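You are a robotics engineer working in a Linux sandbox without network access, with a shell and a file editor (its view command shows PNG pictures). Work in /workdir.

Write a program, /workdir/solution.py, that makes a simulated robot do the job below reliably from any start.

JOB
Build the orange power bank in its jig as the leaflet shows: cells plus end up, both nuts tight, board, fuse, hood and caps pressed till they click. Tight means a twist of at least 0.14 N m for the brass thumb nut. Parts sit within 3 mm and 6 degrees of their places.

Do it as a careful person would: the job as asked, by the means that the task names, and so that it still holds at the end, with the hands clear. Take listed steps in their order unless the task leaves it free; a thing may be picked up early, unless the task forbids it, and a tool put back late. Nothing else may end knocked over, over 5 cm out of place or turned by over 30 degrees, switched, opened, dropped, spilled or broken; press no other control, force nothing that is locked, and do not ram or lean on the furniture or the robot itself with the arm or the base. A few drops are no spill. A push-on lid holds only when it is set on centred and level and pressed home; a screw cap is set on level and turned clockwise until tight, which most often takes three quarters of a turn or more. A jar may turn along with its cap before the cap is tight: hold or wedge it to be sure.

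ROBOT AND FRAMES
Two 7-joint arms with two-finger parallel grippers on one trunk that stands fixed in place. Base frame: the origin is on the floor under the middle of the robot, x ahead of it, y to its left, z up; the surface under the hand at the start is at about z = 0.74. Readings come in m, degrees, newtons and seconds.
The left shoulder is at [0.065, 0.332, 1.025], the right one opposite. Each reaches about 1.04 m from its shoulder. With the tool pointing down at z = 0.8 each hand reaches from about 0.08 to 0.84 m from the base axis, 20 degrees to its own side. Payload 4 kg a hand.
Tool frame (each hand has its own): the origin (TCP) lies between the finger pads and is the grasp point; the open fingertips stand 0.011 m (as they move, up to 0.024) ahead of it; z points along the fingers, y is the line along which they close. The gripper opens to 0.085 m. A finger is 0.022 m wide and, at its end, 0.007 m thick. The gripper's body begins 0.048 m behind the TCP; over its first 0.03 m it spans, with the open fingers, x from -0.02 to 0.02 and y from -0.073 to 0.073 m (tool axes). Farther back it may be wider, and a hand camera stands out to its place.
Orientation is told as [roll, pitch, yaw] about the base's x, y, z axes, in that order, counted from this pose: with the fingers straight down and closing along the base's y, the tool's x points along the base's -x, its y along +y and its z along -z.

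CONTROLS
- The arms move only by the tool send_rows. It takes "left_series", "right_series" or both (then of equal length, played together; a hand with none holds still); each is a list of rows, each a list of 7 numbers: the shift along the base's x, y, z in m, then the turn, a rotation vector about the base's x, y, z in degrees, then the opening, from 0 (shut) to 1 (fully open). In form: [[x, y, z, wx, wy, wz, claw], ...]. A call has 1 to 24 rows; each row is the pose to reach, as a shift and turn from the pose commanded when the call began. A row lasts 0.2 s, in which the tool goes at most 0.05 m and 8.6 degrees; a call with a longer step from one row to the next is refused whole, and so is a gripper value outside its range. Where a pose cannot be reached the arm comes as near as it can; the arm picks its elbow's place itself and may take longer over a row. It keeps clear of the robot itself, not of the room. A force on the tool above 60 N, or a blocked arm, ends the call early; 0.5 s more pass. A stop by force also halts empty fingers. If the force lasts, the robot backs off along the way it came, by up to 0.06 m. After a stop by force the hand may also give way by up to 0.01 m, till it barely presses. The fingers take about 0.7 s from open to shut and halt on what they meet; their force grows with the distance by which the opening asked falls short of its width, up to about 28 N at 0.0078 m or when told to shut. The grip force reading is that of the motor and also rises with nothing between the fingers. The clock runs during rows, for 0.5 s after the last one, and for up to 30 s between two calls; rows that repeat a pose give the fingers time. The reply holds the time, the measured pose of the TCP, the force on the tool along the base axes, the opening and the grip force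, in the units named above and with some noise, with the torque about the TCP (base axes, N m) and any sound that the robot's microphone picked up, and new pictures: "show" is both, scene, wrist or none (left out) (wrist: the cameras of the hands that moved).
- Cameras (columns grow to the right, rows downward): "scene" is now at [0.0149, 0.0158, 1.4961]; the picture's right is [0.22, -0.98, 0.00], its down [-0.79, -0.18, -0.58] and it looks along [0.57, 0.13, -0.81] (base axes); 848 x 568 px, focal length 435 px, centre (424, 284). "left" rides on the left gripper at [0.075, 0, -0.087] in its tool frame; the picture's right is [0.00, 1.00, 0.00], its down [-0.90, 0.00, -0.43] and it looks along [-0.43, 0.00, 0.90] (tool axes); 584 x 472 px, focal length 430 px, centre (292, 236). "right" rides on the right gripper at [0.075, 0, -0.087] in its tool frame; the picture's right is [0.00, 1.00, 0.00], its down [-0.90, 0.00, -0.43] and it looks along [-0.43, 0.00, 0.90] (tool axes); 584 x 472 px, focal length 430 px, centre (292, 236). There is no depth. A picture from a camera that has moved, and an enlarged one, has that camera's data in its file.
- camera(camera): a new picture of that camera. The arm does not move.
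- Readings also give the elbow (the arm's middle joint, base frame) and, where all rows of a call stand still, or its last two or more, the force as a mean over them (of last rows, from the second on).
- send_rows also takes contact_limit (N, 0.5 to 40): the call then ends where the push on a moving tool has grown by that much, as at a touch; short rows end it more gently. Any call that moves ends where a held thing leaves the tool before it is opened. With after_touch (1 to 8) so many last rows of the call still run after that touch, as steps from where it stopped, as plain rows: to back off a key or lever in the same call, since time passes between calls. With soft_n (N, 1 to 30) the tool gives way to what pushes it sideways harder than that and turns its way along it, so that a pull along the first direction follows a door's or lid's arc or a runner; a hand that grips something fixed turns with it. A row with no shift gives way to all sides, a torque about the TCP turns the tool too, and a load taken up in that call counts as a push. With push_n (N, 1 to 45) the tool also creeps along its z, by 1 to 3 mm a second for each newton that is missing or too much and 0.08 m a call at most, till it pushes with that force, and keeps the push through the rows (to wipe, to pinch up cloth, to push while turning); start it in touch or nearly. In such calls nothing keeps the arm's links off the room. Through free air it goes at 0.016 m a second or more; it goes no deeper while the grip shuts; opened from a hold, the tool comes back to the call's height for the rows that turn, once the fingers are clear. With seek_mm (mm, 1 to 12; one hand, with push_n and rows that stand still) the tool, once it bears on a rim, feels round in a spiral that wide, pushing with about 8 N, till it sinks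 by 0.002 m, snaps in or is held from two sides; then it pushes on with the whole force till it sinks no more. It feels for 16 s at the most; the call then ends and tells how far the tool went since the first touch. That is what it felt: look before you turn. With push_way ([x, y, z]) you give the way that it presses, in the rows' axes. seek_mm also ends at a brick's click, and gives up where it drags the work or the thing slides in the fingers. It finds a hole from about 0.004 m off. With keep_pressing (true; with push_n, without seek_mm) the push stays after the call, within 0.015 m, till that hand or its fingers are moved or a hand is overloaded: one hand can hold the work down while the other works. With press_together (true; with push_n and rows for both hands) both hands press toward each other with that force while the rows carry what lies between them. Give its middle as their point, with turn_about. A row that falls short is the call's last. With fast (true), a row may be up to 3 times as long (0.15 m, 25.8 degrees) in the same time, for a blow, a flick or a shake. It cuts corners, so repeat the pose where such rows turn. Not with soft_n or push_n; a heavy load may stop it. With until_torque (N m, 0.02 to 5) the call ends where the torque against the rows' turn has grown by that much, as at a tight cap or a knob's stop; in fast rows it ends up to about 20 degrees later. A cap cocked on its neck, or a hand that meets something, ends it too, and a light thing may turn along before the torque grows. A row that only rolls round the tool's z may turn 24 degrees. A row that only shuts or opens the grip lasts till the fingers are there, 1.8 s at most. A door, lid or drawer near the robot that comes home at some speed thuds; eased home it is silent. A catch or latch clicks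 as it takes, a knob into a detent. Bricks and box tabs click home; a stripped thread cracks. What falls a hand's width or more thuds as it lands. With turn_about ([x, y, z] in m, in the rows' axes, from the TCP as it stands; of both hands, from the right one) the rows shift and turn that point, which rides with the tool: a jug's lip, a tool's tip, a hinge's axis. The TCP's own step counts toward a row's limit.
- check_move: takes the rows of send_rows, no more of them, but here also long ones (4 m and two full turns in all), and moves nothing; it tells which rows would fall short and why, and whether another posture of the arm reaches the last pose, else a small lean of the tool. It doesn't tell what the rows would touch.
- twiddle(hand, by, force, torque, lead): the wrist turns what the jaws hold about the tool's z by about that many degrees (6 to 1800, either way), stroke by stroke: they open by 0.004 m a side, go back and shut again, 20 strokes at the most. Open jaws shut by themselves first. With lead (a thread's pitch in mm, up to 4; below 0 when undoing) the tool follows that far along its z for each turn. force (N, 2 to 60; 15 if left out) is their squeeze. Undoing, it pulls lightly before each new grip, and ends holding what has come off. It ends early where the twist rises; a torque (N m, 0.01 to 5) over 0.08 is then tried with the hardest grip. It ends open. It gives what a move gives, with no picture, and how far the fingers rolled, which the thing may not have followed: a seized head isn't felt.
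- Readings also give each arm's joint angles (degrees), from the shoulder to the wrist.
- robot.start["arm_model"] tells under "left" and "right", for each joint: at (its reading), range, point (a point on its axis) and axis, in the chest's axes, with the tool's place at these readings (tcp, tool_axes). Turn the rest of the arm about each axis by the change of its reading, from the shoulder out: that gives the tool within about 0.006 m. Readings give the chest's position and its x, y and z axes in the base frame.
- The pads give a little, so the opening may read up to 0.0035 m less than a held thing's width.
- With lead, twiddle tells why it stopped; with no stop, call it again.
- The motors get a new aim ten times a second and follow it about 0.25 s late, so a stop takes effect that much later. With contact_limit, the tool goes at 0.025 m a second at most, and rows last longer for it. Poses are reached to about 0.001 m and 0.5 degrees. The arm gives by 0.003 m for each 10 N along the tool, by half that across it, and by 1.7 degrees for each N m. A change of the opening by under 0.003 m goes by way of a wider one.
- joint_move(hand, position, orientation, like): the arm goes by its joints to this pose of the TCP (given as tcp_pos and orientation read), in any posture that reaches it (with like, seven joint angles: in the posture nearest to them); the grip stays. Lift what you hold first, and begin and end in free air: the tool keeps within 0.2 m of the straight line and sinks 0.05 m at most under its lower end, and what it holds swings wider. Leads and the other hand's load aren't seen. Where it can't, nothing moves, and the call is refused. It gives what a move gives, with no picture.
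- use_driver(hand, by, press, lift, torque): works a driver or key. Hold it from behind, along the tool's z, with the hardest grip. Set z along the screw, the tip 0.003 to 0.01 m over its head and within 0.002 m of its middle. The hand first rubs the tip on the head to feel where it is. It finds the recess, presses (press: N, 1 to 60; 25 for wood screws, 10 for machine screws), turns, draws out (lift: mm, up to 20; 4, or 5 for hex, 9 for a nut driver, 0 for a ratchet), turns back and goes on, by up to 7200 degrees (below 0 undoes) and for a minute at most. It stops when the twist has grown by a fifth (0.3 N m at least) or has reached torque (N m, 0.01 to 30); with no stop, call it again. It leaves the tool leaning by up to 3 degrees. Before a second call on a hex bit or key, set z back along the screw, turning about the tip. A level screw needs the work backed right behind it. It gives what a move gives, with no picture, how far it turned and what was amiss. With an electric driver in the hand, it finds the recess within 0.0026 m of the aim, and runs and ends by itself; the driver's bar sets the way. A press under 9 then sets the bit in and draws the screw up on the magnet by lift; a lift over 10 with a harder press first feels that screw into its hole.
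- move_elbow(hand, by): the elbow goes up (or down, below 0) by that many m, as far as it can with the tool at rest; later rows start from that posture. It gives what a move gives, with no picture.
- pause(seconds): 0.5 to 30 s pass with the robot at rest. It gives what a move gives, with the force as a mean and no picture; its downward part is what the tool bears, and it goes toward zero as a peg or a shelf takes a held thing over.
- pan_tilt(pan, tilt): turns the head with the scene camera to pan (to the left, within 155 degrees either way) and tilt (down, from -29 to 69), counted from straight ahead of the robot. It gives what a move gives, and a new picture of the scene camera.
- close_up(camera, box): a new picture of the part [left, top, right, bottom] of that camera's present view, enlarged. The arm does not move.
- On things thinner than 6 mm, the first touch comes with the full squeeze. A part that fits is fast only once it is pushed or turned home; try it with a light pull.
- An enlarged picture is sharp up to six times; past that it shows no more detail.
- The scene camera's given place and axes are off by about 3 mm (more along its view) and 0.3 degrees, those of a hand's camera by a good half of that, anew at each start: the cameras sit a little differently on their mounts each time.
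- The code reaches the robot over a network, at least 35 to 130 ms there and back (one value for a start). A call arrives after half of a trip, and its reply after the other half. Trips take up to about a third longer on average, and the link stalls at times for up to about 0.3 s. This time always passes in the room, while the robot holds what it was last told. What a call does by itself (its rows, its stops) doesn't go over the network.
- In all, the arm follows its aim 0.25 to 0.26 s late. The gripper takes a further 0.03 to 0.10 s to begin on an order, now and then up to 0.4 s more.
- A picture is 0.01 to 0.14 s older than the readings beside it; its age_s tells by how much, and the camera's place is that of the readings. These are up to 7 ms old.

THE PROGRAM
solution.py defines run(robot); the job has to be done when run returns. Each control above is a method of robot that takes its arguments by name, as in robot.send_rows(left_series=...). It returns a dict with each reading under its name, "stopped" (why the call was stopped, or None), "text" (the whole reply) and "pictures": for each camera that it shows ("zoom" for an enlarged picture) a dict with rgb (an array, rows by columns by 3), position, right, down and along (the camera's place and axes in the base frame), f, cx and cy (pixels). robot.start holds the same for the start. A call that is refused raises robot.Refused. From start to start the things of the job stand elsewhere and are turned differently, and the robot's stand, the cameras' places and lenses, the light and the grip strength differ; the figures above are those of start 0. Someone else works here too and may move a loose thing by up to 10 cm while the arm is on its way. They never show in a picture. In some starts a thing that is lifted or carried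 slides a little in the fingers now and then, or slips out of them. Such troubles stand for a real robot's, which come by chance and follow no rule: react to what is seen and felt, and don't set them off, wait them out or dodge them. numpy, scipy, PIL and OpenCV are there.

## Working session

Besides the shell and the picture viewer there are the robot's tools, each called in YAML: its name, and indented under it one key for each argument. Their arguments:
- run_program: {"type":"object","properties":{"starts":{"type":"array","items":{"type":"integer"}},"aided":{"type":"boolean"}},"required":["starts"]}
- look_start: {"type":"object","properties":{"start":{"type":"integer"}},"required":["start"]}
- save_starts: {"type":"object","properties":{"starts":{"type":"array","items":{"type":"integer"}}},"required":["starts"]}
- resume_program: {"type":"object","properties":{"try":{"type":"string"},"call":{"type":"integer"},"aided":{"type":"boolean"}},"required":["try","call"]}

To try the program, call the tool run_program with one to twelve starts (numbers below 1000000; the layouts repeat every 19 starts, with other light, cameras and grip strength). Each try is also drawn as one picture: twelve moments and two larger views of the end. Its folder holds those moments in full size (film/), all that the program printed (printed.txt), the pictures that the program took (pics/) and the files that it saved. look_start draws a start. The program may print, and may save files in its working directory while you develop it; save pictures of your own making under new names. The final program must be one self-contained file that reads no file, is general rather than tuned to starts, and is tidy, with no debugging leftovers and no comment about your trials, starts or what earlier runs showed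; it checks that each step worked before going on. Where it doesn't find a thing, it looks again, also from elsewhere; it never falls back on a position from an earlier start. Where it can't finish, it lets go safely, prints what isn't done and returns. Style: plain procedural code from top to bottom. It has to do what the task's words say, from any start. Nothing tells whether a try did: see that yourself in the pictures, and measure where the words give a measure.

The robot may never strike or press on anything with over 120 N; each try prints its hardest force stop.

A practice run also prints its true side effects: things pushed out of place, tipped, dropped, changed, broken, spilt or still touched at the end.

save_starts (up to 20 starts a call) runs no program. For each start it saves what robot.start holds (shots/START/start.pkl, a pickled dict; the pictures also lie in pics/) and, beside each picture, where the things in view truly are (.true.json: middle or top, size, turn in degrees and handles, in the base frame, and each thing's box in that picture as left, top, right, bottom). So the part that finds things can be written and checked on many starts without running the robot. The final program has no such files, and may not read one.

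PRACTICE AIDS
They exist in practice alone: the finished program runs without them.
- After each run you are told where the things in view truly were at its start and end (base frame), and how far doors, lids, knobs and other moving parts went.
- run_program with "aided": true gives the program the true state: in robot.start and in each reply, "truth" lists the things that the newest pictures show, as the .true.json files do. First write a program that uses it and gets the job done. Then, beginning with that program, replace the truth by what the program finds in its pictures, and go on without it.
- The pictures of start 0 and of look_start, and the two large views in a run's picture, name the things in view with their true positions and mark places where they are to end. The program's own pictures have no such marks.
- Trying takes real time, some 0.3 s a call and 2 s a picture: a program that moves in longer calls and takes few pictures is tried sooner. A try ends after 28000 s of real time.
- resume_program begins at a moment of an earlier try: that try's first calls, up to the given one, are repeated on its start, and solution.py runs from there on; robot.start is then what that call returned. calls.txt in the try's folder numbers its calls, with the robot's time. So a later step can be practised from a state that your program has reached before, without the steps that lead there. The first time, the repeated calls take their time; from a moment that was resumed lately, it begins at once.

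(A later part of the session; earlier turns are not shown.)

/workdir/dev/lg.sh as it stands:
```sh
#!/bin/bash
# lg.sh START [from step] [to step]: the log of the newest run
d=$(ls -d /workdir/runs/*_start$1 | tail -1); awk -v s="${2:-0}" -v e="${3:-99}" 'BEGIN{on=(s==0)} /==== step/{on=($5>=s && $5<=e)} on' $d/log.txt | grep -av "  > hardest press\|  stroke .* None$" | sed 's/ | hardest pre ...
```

run_program:
  starts: [57,60,61,62,63,65,67,68,69,70,71,72]

```text
start 57: the program ran to its end; ended at 1474 s after 928 calls; force stops 0; side effects: none; picture: runs/040_start57/film.png
truly, at the start (base frame, m): teal cell middle [0.686, 0.39, 0.775], turned -130.0 degrees; teal cell middle [0.686, 0.35, 0.775], turned -93.0 degrees; teal cell middle [0.686, 0.31, 0.775], turned -56.0 degrees; teal cell middle [0.686, 0.27, 0.775], turned -19.0 degrees; teal cell middle [0.63, 0.439, 0.772], turned 158.0 degrees; teal cell middle [0.644, 0.35, 0.775], turned 55.0 degrees; teal cell middle [0.644, 0.31, 0.775], turned 92.0 degrees; teal cell middle [0.644, 0.27, 0.775], turned 129.0 degrees; white cell spacer middle [0.451, -0.019, 0.746], turned -84.0 degrees; red contact plate middle [0.399, 0.218, 0.748], turned -175.0 degrees; brass thumb nut middle [0.738, 0.125, 0.745], turned 82.0 degrees; brass thumb nut middle [0.642, -0.118, 0.745], turned -170.0 degrees; blue control board middle [0.564, 0.338, 0.757], turned -79.0 degrees; yellow fuse middle [0.477, -0.097, 0.743], turned -20.0 degrees; orange hood middle [0.682, -0.002, 0.771], turned -86.0 degrees; blue button cap middle [0.654, 0.14, 0.746], turned -62.0 degrees
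truly, at the end (base frame, m): white cell spacer middle [0.54, 0.155, 0.807], turned -90.0 degrees; brass thumb nut middle [0.549, 0.212, 0.82], turned -141.0 degrees; blue control board middle [0.541, 0.155, 0.831], turned -90.0 degrees; yellow fuse middle [0.552, 0.155, 0.833], turned 90.0 degrees; orange hood middle [0.54, 0.155, 0.814], turned -90.0 degrees; blue button cap middle [0.532, 0.155, 0.847], turned -30.0 degrees; black dust cap middle [0.532, 0.131, 0.847], turned -90.0 degrees; black dust cap middle [0.532, 0.179, 0.847], turned -90.0 degrees; red press pad middle [0.54, -0.29, 0.744], turned 0.0 degrees; black cell case middle [0.54, 0.155, 0.783], turned -90.0 degrees; blue phone body middle [0.54, -0.62, 0.744], turned 0.0 degrees; red press pad middle [0.54, -0.203, 0.744], turned 0.0 degrees
[1474s] The power bank is built.

start 60: the program ran to its end; ended at 1588 s after 1052 calls; force stops 0; side effects: none; picture: runs/040_start60/film.png
truly, at the start (base frame, m): teal cell middle [0.686, 0.39, 0.775], turned -130.0 degrees; teal cell middle [0.686, 0.35, 0.775], turned -93.0 degrees; teal cell middle [0.686, 0.31, 0.775], turned -56.0 degrees; teal cell middle [0.686, 0.27, 0.775], turned -19.0 degrees; teal cell middle [0.644, 0.39, 0.775], turned 18.0 degrees; teal cell middle [0.644, 0.35, 0.775], turned 55.0 degrees; teal cell middle [0.644, 0.31, 0.775], turned 92.0 degrees; teal cell middle [0.644, 0.27, 0.775], turned 129.0 degrees; white cell spacer middle [0.427, -0.062, 0.746], turned -92.0 degrees; red contact plate middle [0.358, 0.198, 0.748], turned 41.0 degrees; brass thumb nut middle [0.654, 0.166, 0.745], turned 124.0 degrees; brass thumb nut middle [0.502, -0.06, 0.745], turned 178.0 degrees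; blue control board middle [0.578, 0.344, 0.757], turned -95.0 degrees; yellow fuse middle [0.667, -0.103, 0.743], turned 174.0 degrees; orange hood middle [0.671, -0.027, 0.771], turned 165.0 degrees; blue button cap middle [0.623, 0.071, 0.746], turned 136.0 degrees
truly, at the end (base frame, m): blue control board middle [0.54, 0.154, 0.831], turned -90.0 degrees; orange hood middle [0.54, 0.155, 0.814], turned -90.0 degrees; blue button cap middle [0.532, 0.155, 0.847], turned 121.0 degrees; black dust cap middle [0.532, 0.131, 0.847], turned 90.0 degrees; black dust cap middle [0.532, 0.179, 0.847], turned -90.0 degrees; red press pad middle [0.54, -0.29, 0.744], turned 0.0 degrees; black cell case middle [0.54, 0.155, 0.783], turned -90.0 degrees; blue phone body middle [0.54, -0.62, 0.744], turned 0.0 degrees; red press pad middle [0.54, -0.203, 0.744], turned 0.0 degrees
[1282s] Trouble: the fingers did not get hold of the black cap.
[1408s] Trouble: the fingers did not get hold of the black cap.
[1588s] The power bank is built.

start 61: the program ran to its end; ended at 1488 s after 968 calls; force stops 0; side effects: none; picture: runs/040_start61/film.png
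truly, at the start (base frame, m): teal cell middle [0.686, 0.39, 0.775], turned -130.0 degrees; teal cell middle [0.686, 0.35, 0.775], turned -93.0 degrees; teal cell middle [0.686, 0.31, 0.775], turned -56.0 degrees; teal cell middle [0.686, 0.27, 0.775], turned -19.0 degrees; teal cell middle [0.644, 0.39, 0.775], turned 18.0 degrees; teal cell middle [0.644, 0.35, 0.775], turned 55.0 degrees; teal cell middle [0.644, 0.31, 0.775], turned 92.0 degrees; teal cell middle [0.644, 0.27, 0.775], turned 129.0 degrees; white cell spacer middle [0.463, -0.026, 0.746], turned -57.0 degrees; red contact plate middle [0.387, 0.164, 0.748], turned 120.0 degrees; brass thumb nut middle [0.663, 0.108, 0.745], turned 15.0 degrees; brass thumb nut middle [0.556, -0.016, 0.745], turned -80.0 degrees; blue control board middle [0.564, 0.344, 0.757], turned -91.0 degrees; yellow fuse middle [0.481, -0.135, 0.743], turned -167.0 degrees; orange hood middle [0.683, -0.039, 0.771], turned 77.0 degrees; blue button cap middle [0.613, 0.199, 0.746], turned 40.0 degrees
truly, at the end (base frame, m): white cell spacer middle [0.54, 0.155, 0.807], turned -90.0 degrees; brass thumb nut middle [0.549, 0.212, 0.82], turned -40.0 degrees; blue control board middle [0.541, 0.154, 0.831], turned -90.0 degrees; yellow fuse middle [0.552, 0.154, 0.833], turned -90.0 degrees; orange hood middle [0.54, 0.155, 0.814], turned -90.0 degrees; blue button cap middle [0.532, 0.155, 0.847], turned -46.0 degrees; black dust cap middle [0.532, 0.131, 0.847], turned 90.0 degrees; black dust cap middle [0.532, 0.179, 0.847], turned 90.0 degrees; red press pad middle [0.54, -0.29, 0.744], turned 0.0 degrees; black cell case middle [0.54, 0.155, 0.783], turned -90.0 degrees; blue phone body middle [0.54, -0.62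, 0.744], turned 0.0 degrees; red press pad middle [0.54, -0.203, 0.744], turned 0.0 degrees
[1250s] Trouble: the left arm finds no way.
[1488s] The power bank is built.

start 62: the program ran to its end; ended at 1629 s after 1034 calls; force stops 0; side effects: none; picture: runs/040_start62/film.png
truly, at the start (base frame, m): teal cell middle [0.736, 0.39, 0.775], turned -130.0 degrees; teal cell middle [0.736, 0.35, 0.775], turned -93.0 degrees; teal cell middle [0.736, 0.31, 0.775], turned -56.0 degrees; teal cell middle [0.736, 0.27, 0.775], turned -19.0 degrees; teal cell middle [0.694, 0.39, 0.775], turned 18.0 degrees; teal cell middle [0.694, 0.35, 0.775], turned 55.0 degrees; teal cell middle [0.694, 0.31, 0.775], turned 92.0 degrees; teal cell middle [0.694, 0.27, 0.775], turned 129.0 degrees; white cell spacer middle [0.457, 0.045, 0.746], turned -55.0 degrees; red contact plate middle [0.432, 0.308, 0.748], turned -75.0 degrees; brass thumb nut middle [0.585, 0.01, 0.745], turned 64.0 degrees; brass thumb nut middle [0.728, 0.155, 0.745], turned -56.0 degrees; blue control board middle [0.627, 0.309, 0.756], turned -83.0 degrees; yellow fuse middle [0.541, -0.148, 0.743], turned 51.0 degrees; orange hood middle [0.686, -0.021, 0.771], turned -90.0 degrees; blue button cap middle [0.683, 0.107, 0.746], turned -39.0 degrees
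truly, at the end (base frame, m): blue control board middle [0.591, 0.154, 0.831], turned -90.0 degrees; yellow fuse middle [0.602, 0.154, 0.833], turned 90.0 degrees; orange hood middle [0.59, 0.155, 0.814], turned -90.0 degrees; blue button cap middle [0.582, 0.155, 0.847], turned 16.0 degrees; black dust cap middle [0.582, 0.131, 0.847], turned -90.0 degrees; black dust cap middle [0.582, 0.179, 0.847], turned -90.0 degrees; red press pad middle [0.59, -0.29, 0.744], turned 0.0 degrees; black cell case middle [0.59, 0.155, 0.783], turned -90.0 degrees; blue phone body middle [0.59, -0.62, 0.744], turned 0.0 degrees
[1629s] The power bank is built.

start 63: the program ran to its end; ended at 1658 s after 1040 calls; force stops 0; side effects: none; picture: runs/040_start63/film.png
truly, at the start (base frame, m): teal cell middle [0.686, 0.39, 0.775], turned -130.0 degrees; teal cell middle [0.686, 0.35, 0.775], turned -93.0 degrees; teal cell middle [0.686, 0.31, 0.775], turned -56.0 degrees; teal cell middle [0.686, 0.27, 0.775], turned -19.0 degrees; teal cell middle [0.644, 0.39, 0.775], turned 18.0 degrees; teal cell middle [0.644, 0.35, 0.775], turned 55.0 degrees; teal cell middle [0.644, 0.31, 0.775], turned 92.0 degrees; teal cell middle [0.644, 0.27, 0.775], turned 129.0 degrees; white cell spacer middle [0.406, -0.021, 0.746], turned -109.0 degrees; red contact plate middle [0.48, 0.396, 0.755], turned 64.0 degrees; brass thumb nut middle [0.636, 0.178, 0.745], turned 15.0 degrees; blue control board middle [0.57, 0.339, 0.757], turned -87.0 degrees; yellow fuse middle [0.491, -0.066, 0.743], turned 70.0 degrees; orange hood middle [0.655, 0.02, 0.771], turned 106.0 degrees; blue button cap middle [0.624, 0.127, 0.746], turned 12.0 degrees; black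 dust cap middle [0.556, 0.042, 0.746], turned -50.0 degrees
truly, at the end (base frame, m): teal cell middle [0.528, 0.191, 0.78], turned -141.0 degrees; teal cell middle [0.552, 0.191, 0.78], turned -150.0 degrees; teal cell middle [0.553, 0.119, 0.78], turned -80.0 degrees; teal cell middle [0.528, 0.167, 0.78], turned -23.0 degrees; teal cell middle [0.553, 0.167, 0.78], turned -1.0 degrees; teal cell middle [0.553, 0.143, 0.78], turned 7.0 degrees; teal cell middle [0.529, 0.119, 0.78], turned 99.0 degrees; teal cell middle [0.528, 0.142, 0.78], turned 128.0 degrees; white cell spacer middle [0.541, 0.155, 0.807], turned -89.0 degrees; red contact plate middle [0.54, 0.154, 0.821], turned -90.0 degrees; brass thumb nut middle [0.549, 0.212, 0.82], turned -26.0 degrees; blue control board middle [0.54, 0.154, 0.831], turned -90.0 degrees; orange hood middle [0.54, 0.155, 0.814], turned -90.0 degrees; blue button cap middle [0.532, 0.155, 0.847], turned 105.0 degrees; black dust cap middle [0.532, 0.131, 0.847], turned -90.0 degrees; black dust cap middle [0.532, 0.179, 0.847], turned -90.0 degrees
[576s] Trouble: the fingers did not get hold of the spacer.
[629s] Trouble: the spacer slipped out of the left hand.
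[1658s] The power bank is built.

start 65: the program ran to its end; ended at 1914 s after 1171 calls; force stops 0; side effects: none; picture: runs/040_start65/film.png
truly, at the start (base frame, m): teal cell middle [0.686, 0.39, 0.775], turned -130.0 degrees; teal cell middle [0.686, 0.35, 0.775], turned -93.0 degrees; teal cell middle [0.686, 0.31, 0.775], turned -56.0 degrees; teal cell middle [0.686, 0.27, 0.775], turned -19.0 degrees; teal cell middle [0.644, 0.39, 0.775], turned 18.0 degrees; teal cell middle [0.644, 0.35, 0.775], turned 55.0 degrees; teal cell middle [0.644, 0.31, 0.775], turned 92.0 degrees; teal cell middle [0.644, 0.27, 0.775], turned 129.0 degrees; white cell spacer middle [0.442, -0.059, 0.746], turned -66.0 degrees; red contact plate middle [0.398, 0.164, 0.748], turned -102.0 degrees; brass thumb nut middle [0.589, -0.139, 0.745], turned 175.0 degrees; brass thumb nut middle [0.638, -0.152, 0.745], turned -67.0 degrees; blue control board middle [0.551, 0.392, 0.754], turned -90.0 degrees; yellow fuse middle [0.527, -0.018, 0.743], turned -59.0 degrees; orange hood middle [0.675, -0.046, 0.771], turned 165.0 degrees; blue button cap middle [0.572, 0.056, 0.747], turned 5.0 degrees
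truly, at the end (base frame, m): teal cell middle [0.528, 0.118, 0.78], turned 78.0 degrees; teal cell middle [0.528, 0.167, 0.78], turned 53.0 degrees; teal cell middle [0.528, 0.143, 0.78], turned 81.0 degrees; white cell spacer middle [0.54, 0.155, 0.807], turned -90.0 degrees; red contact plate middle [0.54, 0.155, 0.821], turned -90.0 degrees; brass thumb nut middle [0.549, 0.098, 0.82], turned 142.0 degrees; blue control board middle [0.54, 0.155, 0.831], turned -90.0 degrees; yellow fuse middle [0.551, 0.155, 0.833], turned 90.0 degrees; orange hood middle [0.54, 0.155, 0.814], turned -90.0 degrees; blue button cap middle [0.532, 0.155, 0.847], turned -13.0 degrees; black dust cap middle [0.532, 0.131, 0.847], turned -90.0 degrees; black dust cap middle [0.532, 0.179, 0.847], turned -90.0 degrees; red press pad middle [0.54, -0.29, 0.744], turned 0.0 degrees; black cell case middle [0.54, 0.155, 0.783], turned -90.0 degrees; blue phone body middle [0.54, -0.62, 0.744], turned 0.0 degrees; red press pad middle [0.54, -0.203, 0.744], turned 0.0 degrees
[636s] Trouble: the fingers did not get hold of the spacer.
[1229s] Trouble: the board slipped out of the left hand.
[1326s] Trouble: the board slipped out of the left hand.
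[1914s] The power bank is built.

start 67: the program ran to its end; ended at 1618 s after 1047 calls; force stops 0; side effects: none; picture: runs/040_start67/film.png
truly, at the start (base frame, m): teal cell middle [0.686, 0.39, 0.775], turned -130.0 degrees; teal cell middle [0.686, 0.35, 0.775], turned -93.0 degrees; teal cell middle [0.686, 0.31, 0.775], turned -56.0 degrees; teal cell middle [0.686, 0.27, 0.775], turned -19.0 degrees; teal cell middle [0.569, 0.434, 0.772], turned 110.0 degrees; teal cell middle [0.644, 0.35, 0.775], turned 55.0 degrees; teal cell middle [0.644, 0.31, 0.775], turned 92.0 degrees; teal cell middle [0.644, 0.27, 0.775], turned 129.0 degrees; white cell spacer middle [0.409, 0.085, 0.746], turned -55.0 degrees; red contact plate middle [0.411, 0.313, 0.748], turned 99.0 degrees; brass thumb nut middle [0.718, 0.22, 0.745], turned 29.0 degrees; brass thumb nut middle [0.742, -0.106, 0.745], turned -157.0 degrees; blue control board middle [0.572, 0.325, 0.757], turned -89.0 degrees; yellow fuse middle [0.63, 0.178, 0.743], turned 33.0 degrees; orange hood middle [0.694, 0.032, 0.771], turned -123.0 degrees; blue button cap middle [0.497, 0.019, 0.746], turned 154.0 degrees
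truly, at the end (base frame, m): teal cell middle [0.552, 0.119, 0.78], turned 158.0 degrees; teal cell middle [0.552, 0.167, 0.78], turned -122.0 degrees; teal cell middle [0.552, 0.143, 0.78], turned -81.0 degrees; teal cell middle [0.528, 0.167, 0.78], turned -46.0 degrees; teal cell middle [0.552, 0.191, 0.78], turned 62.0 degrees; teal cell middle [0.528, 0.191, 0.78], turned 24.0 degrees; teal cell middle [0.529, 0.119, 0.78], turned 105.0 degrees; teal cell middle [0.528, 0.143, 0.78], turned 107.0 degrees; white cell spacer middle [0.541, 0.155, 0.807], turned -90.0 degrees; red contact plate middle [0.541, 0.155, 0.821], turned -90.0 degrees; brass thumb nut middle [0.549, 0.212, 0.82], turned -27.0 degrees; blue control board middle [0.541, 0.155, 0.831], turned -90.0 degrees; orange hood middle [0.54, 0.155, 0.814], turned -90.0 degrees; blue button cap middle [0.532, 0.155, 0.849], turned -134.0 degrees; black dust cap middle [0.532, 0.179, 0.847], turned -90.0 degrees; black dust cap middle [0.532, 0.131, 0.847], turned 90.0 degrees
[589s] Trouble: the fingers did not get hold of the spacer.
[1618s] The power bank is built.

start 68: the program ran to its end; ended at 1958 s after 1209 calls; force stops 0; side effects: none; picture: runs/040_start68/film.png
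truly, at the start (base frame, m): teal cell middle [0.686, 0.39, 0.775], turned -130.0 degrees; teal cell middle [0.686, 0.35, 0.775], turned -93.0 degrees; teal cell middle [0.686, 0.31, 0.775], turned -56.0 degrees; teal cell middle [0.686, 0.27, 0.775], turned -19.0 degrees; teal cell middle [0.644, 0.39, 0.775], turned 18.0 degrees; teal cell middle [0.644, 0.35, 0.775], turned 55.0 degrees; teal cell middle [0.644, 0.31, 0.775], turned 92.0 degrees; teal cell middle [0.644, 0.27, 0.775], turned 129.0 degrees; white cell spacer middle [0.5, -0.035, 0.746], turned -88.0 degrees; red contact plate middle [0.464, 0.383, 0.754], turned -18.0 degrees; brass thumb nut middle [0.696, 0.075, 0.745], turned 167.0 degrees; brass thumb nut middle [0.603, 0.103, 0.745], turned -110.0 degrees; blue control board middle [0.585, 0.339, 0.757], turned -84.0 degrees; yellow fuse middle [0.462, -0.063, 0.743], turned -109.0 degrees; orange hood middle [0.702, -0.09, 0.771], turned -103.0 degrees; blue button cap middle [0.653, 0.026, 0.746], turned 27.0 degrees
truly, at the end (base frame, m): blue control board middle [0.541, 0.155, 0.831], turned -90.0 degrees; orange hood middle [0.54, 0.155, 0.814], turned -90.0 degrees; blue button cap middle [0.532, 0.155, 0.847], turned -3.0 degrees; black dust cap middle [0.533, 0.179, 0.847], turned 90.0 degrees; black dust cap middle [0.532, 0.131, 0.847], turned 90.0 degrees; red press pad middle [0.54, -0.29, 0.744], turned 0.0 degrees; red press pad middle [0.485, -0.2, 0.744], turned -19.0 degrees; black cell case middle [0.54, 0.155, 0.783], turned -90.0 degrees; blue phone body middle [0.54, -0.62, 0.744], turned 0.0 degrees
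[1198s] Trouble: the fingers did not get hold of the hood.
[1582s] Trouble: the left hand could not take the black cap.
[1678s] Trouble: the black cap slipped out of the left hand.
[1958s] The power bank is built.

start 69: the program ran to its end; ended at 2032 s after 1245 calls; force stops 0; side effects: none; picture: runs/040_start69/film.png
truly, at the start (base frame, m): teal cell middle [0.686, 0.39, 0.775], turned -130.0 degrees; teal cell middle [0.686, 0.35, 0.775], turned -93.0 degrees; teal cell middle [0.686, 0.31, 0.775], turned -56.0 degrees; teal cell middle [0.686, 0.27, 0.775], turned -19.0 degrees; teal cell middle [0.536, 0.45, 0.772], turned 51.0 degrees; teal cell middle [0.644, 0.35, 0.775], turned 55.0 degrees; teal cell middle [0.644, 0.31, 0.775], turned 92.0 degrees; teal cell middle [0.644, 0.27, 0.775], turned 129.0 degrees; white cell spacer middle [0.407, -0.021, 0.746], turned -98.0 degrees; red contact plate middle [0.379, 0.194, 0.748], turned 31.0 degrees; brass thumb nut middle [0.652, 0.183, 0.745], turned -53.0 degrees; brass thumb nut middle [0.735, -0.011, 0.745], turned 157.0 degrees; blue control board middle [0.574, 0.35, 0.757], turned -84.0 degrees; yellow fuse middle [0.486, -0.072, 0.743], turned 33.0 degrees; orange hood middle [0.685, 0.103, 0.771], turned -15.0 degrees; blue button cap middle [0.53, -0.126, 0.746], turned -44.0 degrees
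truly, at the end (base frame, m): white cell spacer middle [0.541, 0.155, 0.807], turned -90.0 degrees; red contact plate middle [0.541, 0.155, 0.821], turned -90.0 degrees; brass thumb nut middle [0.549, 0.098, 0.82], turned -67.0 degrees; brass thumb nut middle [0.549, 0.212, 0.82], turned 111.0 degrees; blue control board middle [0.541, 0.155, 0.831], turned -90.0 degrees; orange hood middle [0.54, 0.155, 0.814], turned -90.0 degrees; blue button cap middle [0.532, 0.155, 0.847], turned -59.0 degrees; black dust cap middle [0.532, 0.179, 0.847], turned -90.0 degrees; black dust cap middle [0.532, 0.131, 0.847], turned -90.0 degrees; red press pad middle [0.54, -0.29, 0.744], turned 0.0 degrees; black cell case middle [0.54, 0.155, 0.783], turned -90.0 degrees; blue phone body middle [0.54, -0.62, 0.744], turned 0.0 degrees; red press pad middle [0.54, -0.203, 0.744], turned 0.0 degrees
[444s] Trouble: the cell slipped out of the left hand.
[525s] Trouble: the left arm was stopped: stopped in row 1 (left hand): the arm was blocked; the commanded pose is now the measured one.
[526s] Trouble: the left arm was stopped: stopped in row 2 (left hand): the arm was blocked; the commanded pose is now the measured one.
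[999s] Trouble: the spacer slipped out of the left hand.
[1396s] Trouble: the fingers did not get hold of the nut.
[2032s] The power bank is built.

start 70: the program ran to its end; ended at 1506 s after 1000 calls; force stops 0; side effects: none; picture: runs/040_start70/film.png
truly, at the start (base frame, m): teal cell middle [0.686, 0.39, 0.775], turned -130.0 degrees; teal cell middle [0.686, 0.35, 0.775], turned -93.0 degrees; teal cell middle [0.686, 0.31, 0.775], turned -56.0 degrees; teal cell middle [0.686, 0.27, 0.775], turned -19.0 degrees; teal cell middle [0.644, 0.39, 0.775], turned 18.0 degrees; teal cell middle [0.644, 0.35, 0.775], turned 55.0 degrees; teal cell middle [0.644, 0.31, 0.775], turned 92.0 degrees; teal cell middle [0.644, 0.27, 0.775], turned 129.0 degrees; white cell spacer middle [0.505, -0.045, 0.746], turned -76.0 degrees; red contact plate middle [0.388, 0.199, 0.748], turned 77.0 degrees; brass thumb nut middle [0.741, 0.254, 0.745], turned 168.0 degrees; brass thumb nut middle [0.632, 0.229, 0.745], turned -113.0 degrees; blue control board middle [0.582, 0.389, 0.755], turned -94.0 degrees; yellow fuse middle [0.509, -0.007, 0.751], turned -7.0 degrees; orange hood middle [0.685, 0.094, 0.771], turned -12.0 degrees; blue button cap middle [0.654, 0.189, 0.746], turned 75.0 degrees
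truly, at the end (base frame, m): white cell spacer middle [0.54, 0.155, 0.807], turned -90.0 degrees; blue control board middle [0.541, 0.155, 0.831], turned -90.0 degrees; yellow fuse middle [0.552, 0.155, 0.833], turned -90.0 degrees; orange hood middle [0.54, 0.155, 0.814], turned -90.0 degrees; blue button cap middle [0.532, 0.155, 0.847], turned 15.0 degrees; black dust cap middle [0.532, 0.131, 0.847], turned -90.0 degrees; black dust cap middle [0.532, 0.179, 0.847], turned 90.0 degrees; red press pad middle [0.54, -0.29, 0.744], turned 0.0 degrees; black cell case middle [0.54, 0.155, 0.783], turned -90.0 degrees; blue phone body middle [0.54, -0.62, 0.744], turned 0.0 degrees; red press pad middle [0.54, -0.203, 0.744], turned 0.0 degrees
[1506s] The power bank is built.

start 71: the program ran to its end; ended at 1761 s after 1130 calls; force stops 0; side effects: none; picture: runs/040_start71/film.png
truly, at the start (base frame, m): teal cell middle [0.736, 0.39, 0.775], turned -130.0 degrees; teal cell middle [0.736, 0.35, 0.775], turned -93.0 degrees; teal cell middle [0.736, 0.31, 0.775], turned -56.0 degrees; teal cell middle [0.736, 0.27, 0.775], turned -19.0 degrees; teal cell middle [0.671, 0.412, 0.772], turned -46.0 degrees; teal cell middle [0.694, 0.35, 0.775], turned 55.0 degrees; teal cell middle [0.694, 0.31, 0.775], turned 92.0 degrees; teal cell middle [0.694, 0.27, 0.775], turned 129.0 degrees; white cell spacer middle [0.463, -0.041, 0.746], turned -90.0 degrees; red contact plate middle [0.416, 0.316, 0.748], turned 11.0 degrees; brass thumb nut middle [0.769, 0.163, 0.745], turned 37.0 degrees; brass thumb nut middle [0.595, 0.006, 0.745], turned 168.0 degrees; blue control board middle [0.6, 0.396, 0.754], turned -90.0 degrees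; yellow fuse middle [0.589, -0.14, 0.743], turned 117.0 degrees; orange hood middle [0.743, -0.058, 0.771], turned 133.0 degrees; blue button cap middle [0.704, 0.198, 0.746], turned -119.0 degrees
truly, at the end (base frame, m): blue control board middle [0.591, 0.155, 0.831], turned -90.0 degrees; orange hood middle [0.59, 0.155, 0.814], turned -90.0 degrees; blue button cap middle [0.582, 0.155, 0.847], turned -75.0 degrees; black dust cap middle [0.582, 0.131, 0.847], turned -90.0 degrees; black dust cap middle [0.582, 0.179, 0.847], turned -90.0 degrees; red press pad middle [0.59, -0.29, 0.744], turned 0.0 degrees; black cell case middle [0.59, 0.155, 0.783], turned -90.0 degrees; blue phone body middle [0.59, -0.62, 0.744], turned 0.0 degrees
[422s] Trouble: the cell slipped out of the left hand.
[1544s] Trouble: the black cap slipped out of the left hand.
[1761s] The power bank is built.

start 72: the program ran to its end; ended at 2072 s after 1317 calls; force stops 0; side effects: none; picture: runs/040_start72/film.png
truly, at the start (base frame, m): teal cell middle [0.686, 0.39, 0.775], turned -130.0 degrees; teal cell middle [0.686, 0.35, 0.775], turned -93.0 degrees; teal cell middle [0.686, 0.31, 0.775], turned -56.0 degrees; teal cell middle [0.686, 0.27, 0.775], turned -19.0 degrees; teal cell middle [0.644, 0.39, 0.775], turned 18.0 degrees; teal cell middle [0.644, 0.35, 0.775], turned 55.0 degrees; teal cell middle [0.644, 0.31, 0.775], turned 92.0 degrees; teal cell middle [0.644, 0.27, 0.775], turned 129.0 degrees; white cell spacer middle [0.426, 0.064, 0.746], turned -99.0 degrees; red contact plate middle [0.309, 0.194, 0.748], turned -91.0 degrees; brass thumb nut middle [0.661, 0.107, 0.745], turned -155.0 degrees; brass thumb nut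 middle [0.727, 0.054, 0.745], turned -6.0 degrees; blue control board middle [0.573, 0.378, 0.756], turned -74.0 degrees; yellow fuse middle [0.631, 0.176, 0.743], turned -143.0 degrees; orange hood middle [0.669, -0.087, 0.771], turned 85.0 degrees; blue button cap middle [0.515, 0.021, 0.746], turned 125.0 degrees
truly, at the end (base frame, m): blue control board middle [0.541, 0.155, 0.831], turned -90.0 degrees; orange hood middle [0.54, 0.155, 0.814], turned -90.0 degrees; blue button cap middle [0.532, 0.155, 0.847], turned 92.0 degrees; black dust cap middle [0.532, 0.179, 0.847], turned 90.0 degrees; black dust cap middle [0.532, 0.131, 0.847], turned -90.0 degrees; red press pad middle [0.54, -0.29, 0.744], turned 0.0 degrees; black cell case middle [0.54, 0.155, 0.783], turned -90.0 degrees; blue phone body middle [0.54, -0.62, 0.744], turned 0.0 degrees; red press pad middle [0.54, -0.203, 0.744], turned 0.0 degrees
[1403s] Trouble: the left arm finds no way.
[1559s] Trouble: the left hand could not take the black cap.
[1650s] Trouble: the left hand could not take the black cap.
[1742s] Trouble: the left hand could not take the black cap.
[1833s] Trouble: the left hand could not take the black cap.
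[2072s] The power bank is built.
```

```bash
cd /workdir; W=200 dev/lg.sh 67 18 19; echo; W=200 dev/lg.sh 57 18 19
```

```text
1563 #1011 ==== step 18 blue cap cpu 151
1577 #1020   inspect v74 blue cap 0.80 [135.7 -43.5   4.8] yaw 91.3 tilt 0.3
1577 #1020 plan blue cap direct 0.2 None
1577 #1020 pick left blue cap cost 0.2 lean 0 open 24
1586 #1024   hover v75 blue cap 0.74 [135.7 -43.4   5.7] yaw 91.9 tilt 0.0
1593 #1031   got [0.1 0.4 0.4] 13.7
1603 #1037   held v76 blue cap 0.52 [ 0.2 -0.   0.2][ 0.   4.4 -0. ] [ -0.8  -7.8 132.5] yaw 164.9 tilt 4.5
1609 #1043   > heard: snap
1609 #1043   push 4 [0.4 0.1 1.3] [-0.1, 0.4, 0.6] True
1618 #1047 !! The power bank is built.
1618 #1047 end real 2344 cpu 158

1422 #893 ==== step 18 blue cap cpu 135
1433 #902   inspect v67 blue cap 0.79 [ 14.4 114.2   5.1] yaw 89.4 tilt 0.8
1433 #902 plan blue cap direct 0.5 None
1433 #902 pick left blue cap cost 0.5 lean 0 open 24
1447 #907   hover v68 blue cap 0.56 [ 14.5 114.2   5.7] yaw 88.4 tilt 0.0
1452 #911   got [0.1 0.6 0.2] 14.0
1459 #916   held v69 blue cap 0.49 [0.6 0.1 0.2][0.  2.3 0. ] [  1.   -7.2 130.6] yaw 119.7 tilt 2.1
1465 #922   push 4 [0.3 0.2 1.2] [-0.5, -0.6, 0.5] False
1466 #923   > heard: snap
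1466 #923   push 11 [ 0.2 -0.3 -0.1] [-2.2, -0.6, 10.9] True
1474 #927 !! The power bank is built.
1474 #927 end real 2147 cpu 143
```

```bash
cd /workdir; W=170 dev/lg.sh 72 16 17
```

```text
1481 #965 ==== step 16 black cap cpu 145
1503 #979   inspect v69 black cap 0.80 [203.5 -76.3   5.9] yaw 177.0 tilt 92.1
1503 #979 plan black cap direct inf handover 7.1
1503 #979 pick right black cap cost 2.6 lean 0 open 29
1523 #985   hover v70 black cap 0.77 [203.5 -76.3   6. ] yaw 176.9 tilt 90.0
1531 #992   got [-0.  -0.   0.7] 18.9
1547 #1001   held v71 black cap 0.76 [ 0.2  0.1 -0.6][ 0.   0.4 -0. ] [133.3 -99.2 241.3] yaw -114.7 tilt 64.6
1559 #1011 !! Trouble: the left hand could not take the black cap.
1559 #1011 ==== step 16 black cap cpu 156
1601 #1033   inspect v72 black cap 0.74 [ 125.6 -110.9    5.9] yaw -93.1 tilt 91.9
1601 #1033 plan black cap direct inf handover 7.3
1601 #1033 pick right black cap cost 2.7 lean 0 open 29
1618 #1039   hover v73 black cap 0.72 [ 125.5 -110.9    6. ] yaw -93.1 tilt 90.0
1624 #1044   got [-0.4 -0.1  0.4] 18.7
1637 #1052   held v74 black cap 0.73 [ 0.5  0.2 -0.4][ 0.1  1.2 -0.1] [ 135.2 -100.9  241.2] yaw -89.9 tilt 63.9
1650 #1064 !! Trouble: the left hand could not take the black cap.
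1650 #1064 ==== step 16 black cap cpu 165
1695 #1086   inspect v75 black cap 0.77 [ 126.1 -110.5    6. ] yaw -92.6 tilt 92.0
1695 #1086 plan black cap direct inf handover 7.3
1695 #1086 pick right black cap cost 2.7 lean 0 open 29
1712 #1092   hover v76 black cap 0.73 [ 126.  -110.5    6.1] yaw -92.4 tilt 90.0
1720 #1100   got [-0.   0.1  0.7] 18.8
1731 #1108   held v77 black cap 0.75 [ 0.7  0.2 -0.3][ 0.1  0.7 -0. ] [132.8 -99.4 240.1] yaw -90.2 tilt 64.0
1742 #1117 !! Trouble: the left hand could not take the black cap.
1742 #1117 ==== step 16 black cap cpu 175
1787 #1139   inspect v78 black cap 0.78 [ 123.9 -109.7    5.8] yaw -91.8 tilt 91.9
1787 #1139 plan black cap direct inf handover 7.3
1787 #1139 pick right black cap cost 2.7 lean 0 open 29
1805 #1145   hover v79 black cap 0.73 [ 123.8 -109.7    6. ] yaw -92.0 tilt 90.0
1810 #1150   got [-0.1 -0.4  0.7] 18.7
1822 #1158   held v80 black cap 0.71 [ 0.4  0.3 -0.9][ 0.1  1.1 -0. ] [ 134.9 -101.   241.6] yaw -90.5 tilt 63.9
1833 #1166 !! Trouble: the left hand could not take the black cap.
1833 #1166 ==== step 16 black cap cpu 185
1877 #1188   inspect v81 black cap 0.73 [ 124.5 -111.     6. ] yaw -91.6 tilt 92.9
1877 #1188 plan black cap direct inf handover 7.3
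1877 #1188 pick right black cap cost 2.7 lean 0 open 29
1895 #1194   hover v82 black cap 0.78 [ 124.5 -110.9    6.1] yaw -91.3 tilt 90.0
1902 #1200   got [-0.4 -0.1 -0.1] 18.7
1915 #1208   held v83 black cap 0.71 [ 0.6  0.3 -0.7][0.1 1.8 0.1] [133.  -99.4 240.8] yaw -89.9 tilt 63.1
1940 #1224   held v84 black cap 0.57 [0.3 0.  0. ][-0.   1.1  0. ] [-22.6  -8.3 132.1] yaw 180.0 tilt 1.1
1946 #1230   push 4 [0.3 0.4 2.3] [-0.1, 0.8, 1.7] False
1947 #1231   > heard: snap
1947 #1231   push 11 [-0.2 -0.   0.8] [-0.2, -0.1, 1.2] True
1949 #1233 ==== step 17 black cap cpu 196
1974 #1247   inspect v85 black cap 0.78 [97.6 88.4  5.5] yaw -163.8 tilt 0.6
1974 #1247 plan black cap direct 0.3 None
1974 #1247 pick left black cap cost 0.3 lean 0 open 22
1981 #1251   hover v86 black cap 0.76 [97.6 88.3  5.7] yaw -163.9 tilt 0.0
1988 #1257   got [ 0.1 -0.6  0.6] 11.8
1994 #1262   held v87 black cap 0.63 [-1.2  0.  -0.1][ 0.  -3.7 -0. ] [ 26.1  -7.1 132.4] yaw -179.8 tilt 3.8
2000 #1268   push 4 [ 0.6 -0.5  0. ] [-1.2, 0.4, 1.3] False
2002 #1269   > heard: snap
2002 #1269   push 11 [ 0.3 -0.3 -1.5] [-1.5, 0.2, 8.0] True
```

```bash
cd /workdir/runs/040_start67; ls . film | head -40; cat printed.txt; tail -12 calls.txt
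```

```text
.:
calls.txt
film
film.png
log.txt
pics
printed.txt
solution.py
v

film:
00_0s.png
01_39s.png
02_107s.png
03_169s.png
04_271s.png
05_371s.png
06_569s.png
07_789s.png
08_978s.png
09_1145s.png
10_1412s.png
11_1618s.png
[589s] Trouble: the fingers did not get hold of the spacer.
[1618s] The power bank is built.
1036 1602.7 s pause
1037 1602.8 s close_up
1038 1604.0 s send_rows
1039 1604.7 s send_rows
1040 1605.5 s send_rows
1041 1606.3 s send_rows
1042 1607.0 s send_rows
1043 1608.6 s send_rows
1044 1609.6 s send_rows
1045 1610.4 s send_rows
1046 1611.5 s send_rows
1047 1617.7 s joint_move
```

View /workdir/runs/040_start67/film.png

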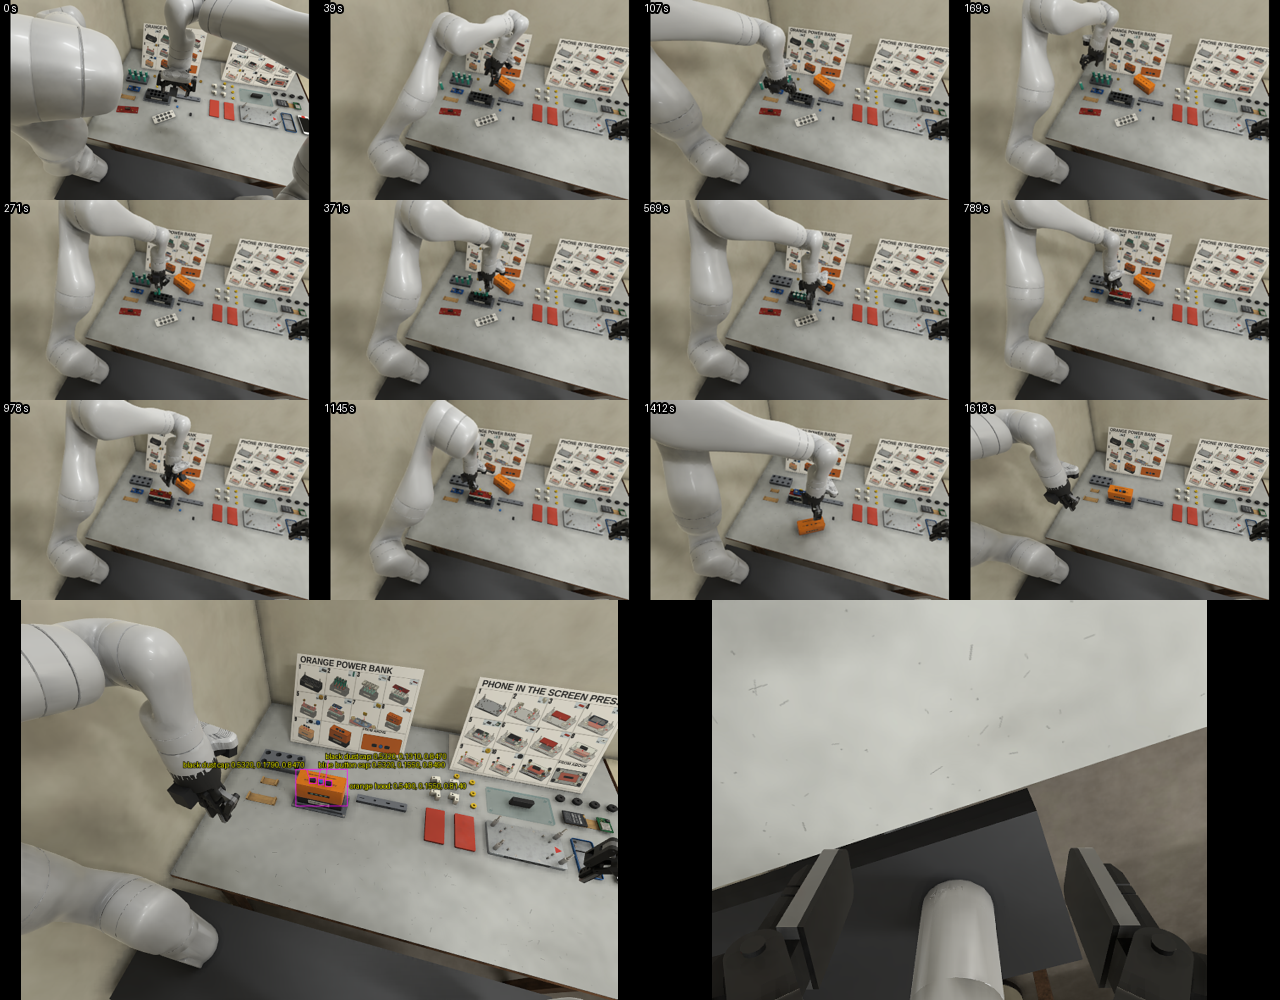

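```bash
cd /workdir/runs; for d in 034* 040*; do awk -v d=$d '/==== step/{k=$6" "$7} /push .*True|push 19/{ $1="";$2=""; print d, k, $0}' $d/log.txt; done | sed 's/ cpu//' | awk '{print}' | sort -k2,3 -s | grep -a "push 4\|push 19" | cut -c1-120; echo; W=200 ../dev/lg.sh 67 15 17 | grep -a "push\|held\|>"
```

```text
034_start51 black cap   push 19 [ 0.6 0.1 -1.5] [-6.6, 1.0, 20.2] True
034_start53 black cap   push 19 [ 0.9 -0. 1.7] [-3.4, 2.4, 18.0] False
034_start53 black cap   push 19 [ 0.7 -0.1 -0.5] [-5.0, 1.1, 22.6] False
034_start53 black cap   push 19 [ 0.4 -0.1 1.1] [-2.9, 2.0, 16.0] False
034_start53 black cap   push 19 [0.6 0. 0.1] [-3.1, 1.3, 15.5] False
034_start53 black cap   push 19 [ 1. -0.6 2.5] [-2.4, 0.9, 18.3] False
034_start53 black cap   push 19 [ 1.1 -0.2 0. ] [-3.4, 1.7, 22.9] False
034_start54 black cap   push 19 [ 0.4 -0.3 -0.6] [-2.1, 2.1, 21.9] True
034_start56 black cap   push 19 [ 0.7 0.1 -0.8] [-5.0, 1.9, 23.3] True
034_start58 black cap   push 19 [ 0.5 0.4 -1.1] [-2.4, 2.0, 14.0] True
034_start59 black cap   push 19 [ 1.1 -0.1 3.1] [-3.9, 1.7, 18.0] False
034_start59 black cap   push 19 [ 0.9 -0.6 2.4] [-2.9, 1.6, 18.5] False
034_start59 black cap   push 19 [ 1.1 -0.6 2.8] [-3.3, 1.9, 17.5] False
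034_start59 black cap   push 19 [ 0.9 -0.2 0.2] [-3.8, 2.4, 22.5] False
034_start59 black cap   push 19 [ 0.6 0.6 -0.4] [-6.0, 2.6, 23.1] True
034_start59 black cap   push 19 [ 0.5 -0.3 4.1] [-0.4, 0.7, 1.2] False
034_start59 black cap   push 19 [ 1.2 -0.1 0.6] [-4.4, 2.8, 24.6] False
034_start59 black cap   push 19 [ 1.2 -0.3 0.7] [-5.4, 1.8, 24.4] False
034_start64 black cap   push 19 [ 1.3 -0.3 0.6] [-2.0, 0.3, 14.1] False
034_start66 black cap   push 19 [ 1.3 -0.6 -0.9] [-2.9, -0.4, 16.5] False
034_start66 black cap   push 19 [ 1.1 -0. -0.7] [-3.6, -0.3, 21.2] False
034_start66 black cap   push 19 [0.3 0.7 0.4] [-5.0, 2.7, 15.0] False
034_start66 black cap   push 19 [ 1.4 0.2 -0.1] [-2.0, 0.9, 14.3] False
034_start66 black cap   push 19 [ 0.7 -0.1 2.1] [-3.6, -0.3, 16.9] False
034_start66 black cap   push 19 [-1.4 -0.1 2.3] [0.1, 0.1, 3.6] False
034_start66 black cap   push 19 [-0.1 -0. 2.2] [-0.6, 0.5, 1.5] False
034_start66 black cap   push 19 [0.2 0.4 1.8] [-3.3, 0.4, 18.5] False
034_start66 black cap   push 19 [ 0.4 -0.6 2.3] [-0.3, 0.9, 2.3] False
034_start66 black cap   push 19 [ 0.7 -0.3 1.8] [-5.4, 0.7, 18.2] False
034_start66 black cap   push 19 [1. 0.4 2. ] [-0.1, -0.1, 1.6] False
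034_start66 black cap   push 19 [ 1.3 -0.8 1.4] [-2.8, -0.2, 17.3] False
034_start66 black cap   push 19 [ 0.4 -1.1 1.7] [-2.2, -0.8, 15.1] False
034_start66 black cap   push 19 [ 0.5 -0.8 1.7] [-2.0, 0.4, 20.3] False
034_start66 black cap   push 19 [0.3 0.9 1.5] [-3.7, 2.8, 18.0] False
040_start62 black cap   push 19 [ 0.3 0.3 -0.1] [-6.4, 3.5, 25.5] True
040_start67 black cap   push 19 [ 0.9 -0.1 -1.5] [-5.5, 4.6, 22.7] True
040_start69 black cap   push 19 [ 0.2 0.3 -0.7] [-5.2, 2.6, 25.2] True
034_start50 blue cap   push 19 [ 0.8 -0.2 -0.6] [-4.0, 2.8, 22.5] False
034_start51 blue cap   push 19 [ 0.3 -0.6 -0.6] [-2.4, 2.1, 17.7] False
034_start52 blue cap   push 19 [ 1. 0.1 -0.6] [-1.7, 2.1, 15.6] True
034_start54 blue cap   push 19 [ 1. -0.3 -0.1] [-6.3, 3.4, 23.9] False
040_start63 blue cap   push 19 [0.4 0.3 0.5] [-3.3, 3.0, 17.2] False
040_start67 blue cap   push 4 [0.4 0.1 1.3] [-0.1, 0.4, 0.6] True
040_start69 blue cap   push 19 [ 0.4 -0.2 -0.7] [-4.7, 2.5, 24.3] True
040_start72 blue cap   push 19 [ 1.2 -1. -0.9] [-6.2, 2.3, 23.2] False
034_start50 board   push 4 [ 0.2 0.4 -1.1] [-0.2, 0.0, -0.3] True
034_start51 board   push 4 [ 0.2 0. -0.7] [0.4, -0.9, -0.6] True
034_start52 board   push 4 [-0.3 -0.9 -0.1] [1.0, -1.7, -0.4] True
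034_start55 board   push 4 [ 1. -0.4 -0.4] [1.1, -0.5, -0.7] True
034_start56 board   push 4 [ 0.4 -0.4 -0.4] [-0.1, 1.3, 0.8] True
034_start58 board   push 4 [ 0.4 -0.9 -0.7] [1.7, -1.6, -2.3] True
034_start64 board   push 4 [ 0.2 -0.2 -0.2] [0.5, -1.9, -1.0] True
034_start66 board   push 4 [0.5 0. 0.6] [0.4, -2.5, -0.6] True
040_start57 board   push 4 [ 0.7 0.3 -0.3] [0.1, 1.2, -0.2] True
040_start60 board   push 4 [ 0.2 -0.8 -1. ] [-0.5, 0.0, -2.7] True
040_start62 board   push 4 [ 1.2 -0.3 -0.2] [1.0, 0.5, 0.2] True
040_start63 board   push 4 [ 0.1 -1.2 -0.5] [-0.1, -1.4, -1.4] True
040_start67 board   push 4 [ 0.1 -0.5 -0.5] [1.8, -2.4, -2.3] True
040_start68 board   push 4 [ 0.1 -0.8 -0.9] [-0.1, -1.5, -2.8] True
040_start69 board   push 19 [ 0.5 -0.5 0.2] [-2.8, 1.2, 15.5] False
040_start70 board   push 4 [ 0.7 0.3 -0.1] [1.6, -0.2, 0.9] True
040_start71 board   push 4 [ 1. 0.8 -0. ] [0.0, 1.6, -1.9] True
040_start72 board   push 4 [0.8 0.3 0.6] [0.8, 1.4, 0.5] True
034_start50 fuse   push 19 [ 1.6 -0.5 -0.1] [-2.0, 1.3, 23.8] True
034_start51 fuse   push 19 [ 2. -0.4 -0.6] [-4.2, -0.5, 22.2] True
034_start52 fuse   push 4 [-0. -0.6 0.3] [0.2, 0.1, -1.3] True
034_start53 fuse   push 19 [ 1.6 -0.4 -4.9] [-1.4, -0.6, 15.4] True
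034_start54 fuse   push 19 [ 1.3 -0.1 -0.7] [-3.1, 1.5, 21.4] True
034_start55 fuse   push 4 [ 0.5 -0.3 0.2] [0.5, 0.0, 0.2] True
034_start56 fuse   push 4 [ 0. -0.2 0.1] [-0.2, 0.2, 1.2] True
034_start58 fuse   push 19 [ 1.6 -0.3 -0.7] [-2.7, 1.9, 20.8] True
034_start64 fuse   push 19 [ 2.1 0. -0.3] [-6.4, 2.0, 24.4] True
034_start66 fuse   push 19 [ 1.6 0.2 -5.5] [-1.8, 0.0, 16.0] True
040_start60 fuse   push 4 [ 0.1 -0.4 0.8] [-0.7, -0.6, 0.7] True
040_start61 fuse   push 4 [0.8 0.4 1.1] [-0.4, 1.2, 0.4] True
040_start62 fuse   push 4 [ 0.8 -0.1 0.3] [1.3, -2.1, 0.8] True
040_start63 fuse   push 4 [ 0.1 -0.7 0.3] [-0.2, -0.5, -0.4] True
040_start65 fuse   push 4 [ 0.4 0.4 -0.7] [1.3, 0.6, 0.5] True
040_start67 fuse   push 4 [ 0.5 -0.1 0.4] [-0.1, 0.2, 1.1] True
040_start68 fuse   push 4 [ 0.4 -0.5 0.3] [-0.4, 0.3, 0.1] True
040_start70 fuse   push 19 [ 2.1 -0.5 -1.2] [-1.9, 0.9, 21.6] True
040_start71 fuse   push 4 [0.8 0.5 0.5] [0.8, -1.4, 1.1] True
040_start72 fuse   push 4 [0.5 0.1 0.3] [0.1, -0.5, -0.4] True
034_start50 hood   push 4 [ 0.1 -0.2 -0.9] [-0.5, 0.5, -0.7] True
034_start52 hood   push 4 [ 0.6 0.1 -0.7] [1.1, -0.9, -1.1] True
034_start53 hood   push 4 [-0.4 0. -0.2] [0.0, -0.3, -2.2] True
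034_start54 hood   push 4 [-0.3 0.2 -1.2] [2.3, 0.9, -2.5] True
034_start55 hood   push 4 [-0.2 0.4 -0.6] [-0.9, 0.7, -1.2] True
034_start56 hood   push 4 [ 0.1 0.5 -0.7] [-0.2, 1.1, -1.6] True
034_start58 hood   push 4 [ 0.2 0.2 -0. ] [0.4, -0.2, -1.2] True
034_start59 hood   push 4 [ 0.3 0.6 -0.8] [0.6, 1.8, -0.4] True
034_start64 hood   push 4 [ 0.6 0.5 -0.5] [-0.6, 0.5, -2.3] True
034_start66 hood   push 4 [ 0. -0.1 -1. ] [0.2, 1.3, -1.8] True
040_start57 hood   push 4 [ 0.6 0.3 -0.5] [1.5, 0.3, -0.5] True
040_start60 hood   push 4 [-0.2 0.1 -0.4] [-0.8, 1.2, -1.7] True
040_start61 hood   push 4 [ 0.2 0.3 -0.6] [0.0, -0.1, -3.1] True
040_start62 hood   push 4 [ 0.5 0.4 -0.4] [0.5, -0.5, -0.1] True
040_start63 hood   push 4 [-0.2 0.1 -0.5] [0.6, -0.2, -1.4] True
040_start65 hood   push 4 [ 0.2 -0.1 -1. ] [0.3, -0.5, -2.5] True
040_start67 hood   push 4 [ 0.5 0.4 -0.3] [-0.1, 0.1, -0.4] True
040_start69 hood   push 4 [ 0.6 0.2 -1.1] [-0.9, 1.1, -0.2] True
040_start71 hood   push 4 [-0.1 0.1 -0.4] [-0.7, 0.6, -1.0] True
040_start72 hood   push 4 [-0.6 -0.1 -0.9] [0.2, -0.4, -2.1] True

1427 #917   held v67 hood 0.85 [ 0.2 -0.1  0.7][ 0.4 -0.2  0.4] [ -2.3  -0.  151.6] yaw -0.2 tilt 0.6
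1439 #926   > heard: snap
1439 #926   push 4 [ 0.5  0.4 -0.3] [-0.1, 0.1, -0.4] True
1499 #959   held v70 black cap 0.66 [ 0.1  0.  -0. ][ 0. -3. -0.] [-23.1  -9.3 131.4] yaw 180.0 tilt 3.0
1505 #965   push 4 [0.8 0.6 1.1] [-0.1, 0.6, 0.3] False
1507 #966   > heard: snap
1507 #966   push 11 [ 0.4  0.5 -0.2] [0.0, -0.6, 0.7] True
1552 #1001   held v73 black cap 0.63 [ 0.  -0.  -0.1][ 0.  -3.8 -0. ] [ 24.2  -7.3 130.6] yaw 179.9 tilt 3.8
1558 #1007   push 4 [-0.   0.6  1.1] [-0.4, 0.9, 0.9] False
1559 #1008   push 11 [ 0.7  0.5 -0.1] [-0.2, 0.2, 7.9] False
1560 #1009   > heard: snap, pop
1560 #1009   push 19 [ 0.9 -0.1 -1.5] [-5.5, 4.6, 22.7] True
```

```bash
cd /workdir/runs; for d in 03[2-9]* 040*; do awk -v d=$d '/==== step/{k=$6" "$7} /heard/ && !/heard: (snap|thud)( \||$)/{print d, k, $0}' $d/log.txt; done | cut -c1-160; echo; for d in 034* 040*; do echo $d snaps $(grep -ac "heard.*snap" $d/log.txt); done
```

```text
034_start53 black cap 1841 #1176   > heard: thud, thud | stopped in row 6 (left hand): the held thing left the tool; the commanded pose is now the measured one
038_start30 black cap 883 #441   > heard: thud, thud
038_start32 cell cpu 952 #489   > heard: thud, thud
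040_start67 black cap 1560 #1009   > heard: snap, pop

034_start49 snaps 0
034_start50 snaps 6
034_start51 snaps 6
034_start52 snaps 6
034_start53 snaps 6
034_start54 snaps 6
034_start55 snaps 6
034_start56 snaps 6
034_start58 snaps 6
034_start59 snaps 4
034_start64 snaps 4
034_start66 snaps 4
040_start57 snaps 6
040_start60 snaps 6
040_start61 snaps 6
040_start62 snaps 6
040_start63 snaps 6
040_start65 snaps 6
040_start67 snaps 6
040_start68 snaps 6
040_start69 snaps 6
040_start70 snaps 6
040_start71 snaps 6
040_start72 snaps 6awk: fatal: cannot open file `035_start59/log.txt' for reading: No such file or directory
awk: fatal: cannot open file `036_start59/log.txt' for reading: No such file or directory
```

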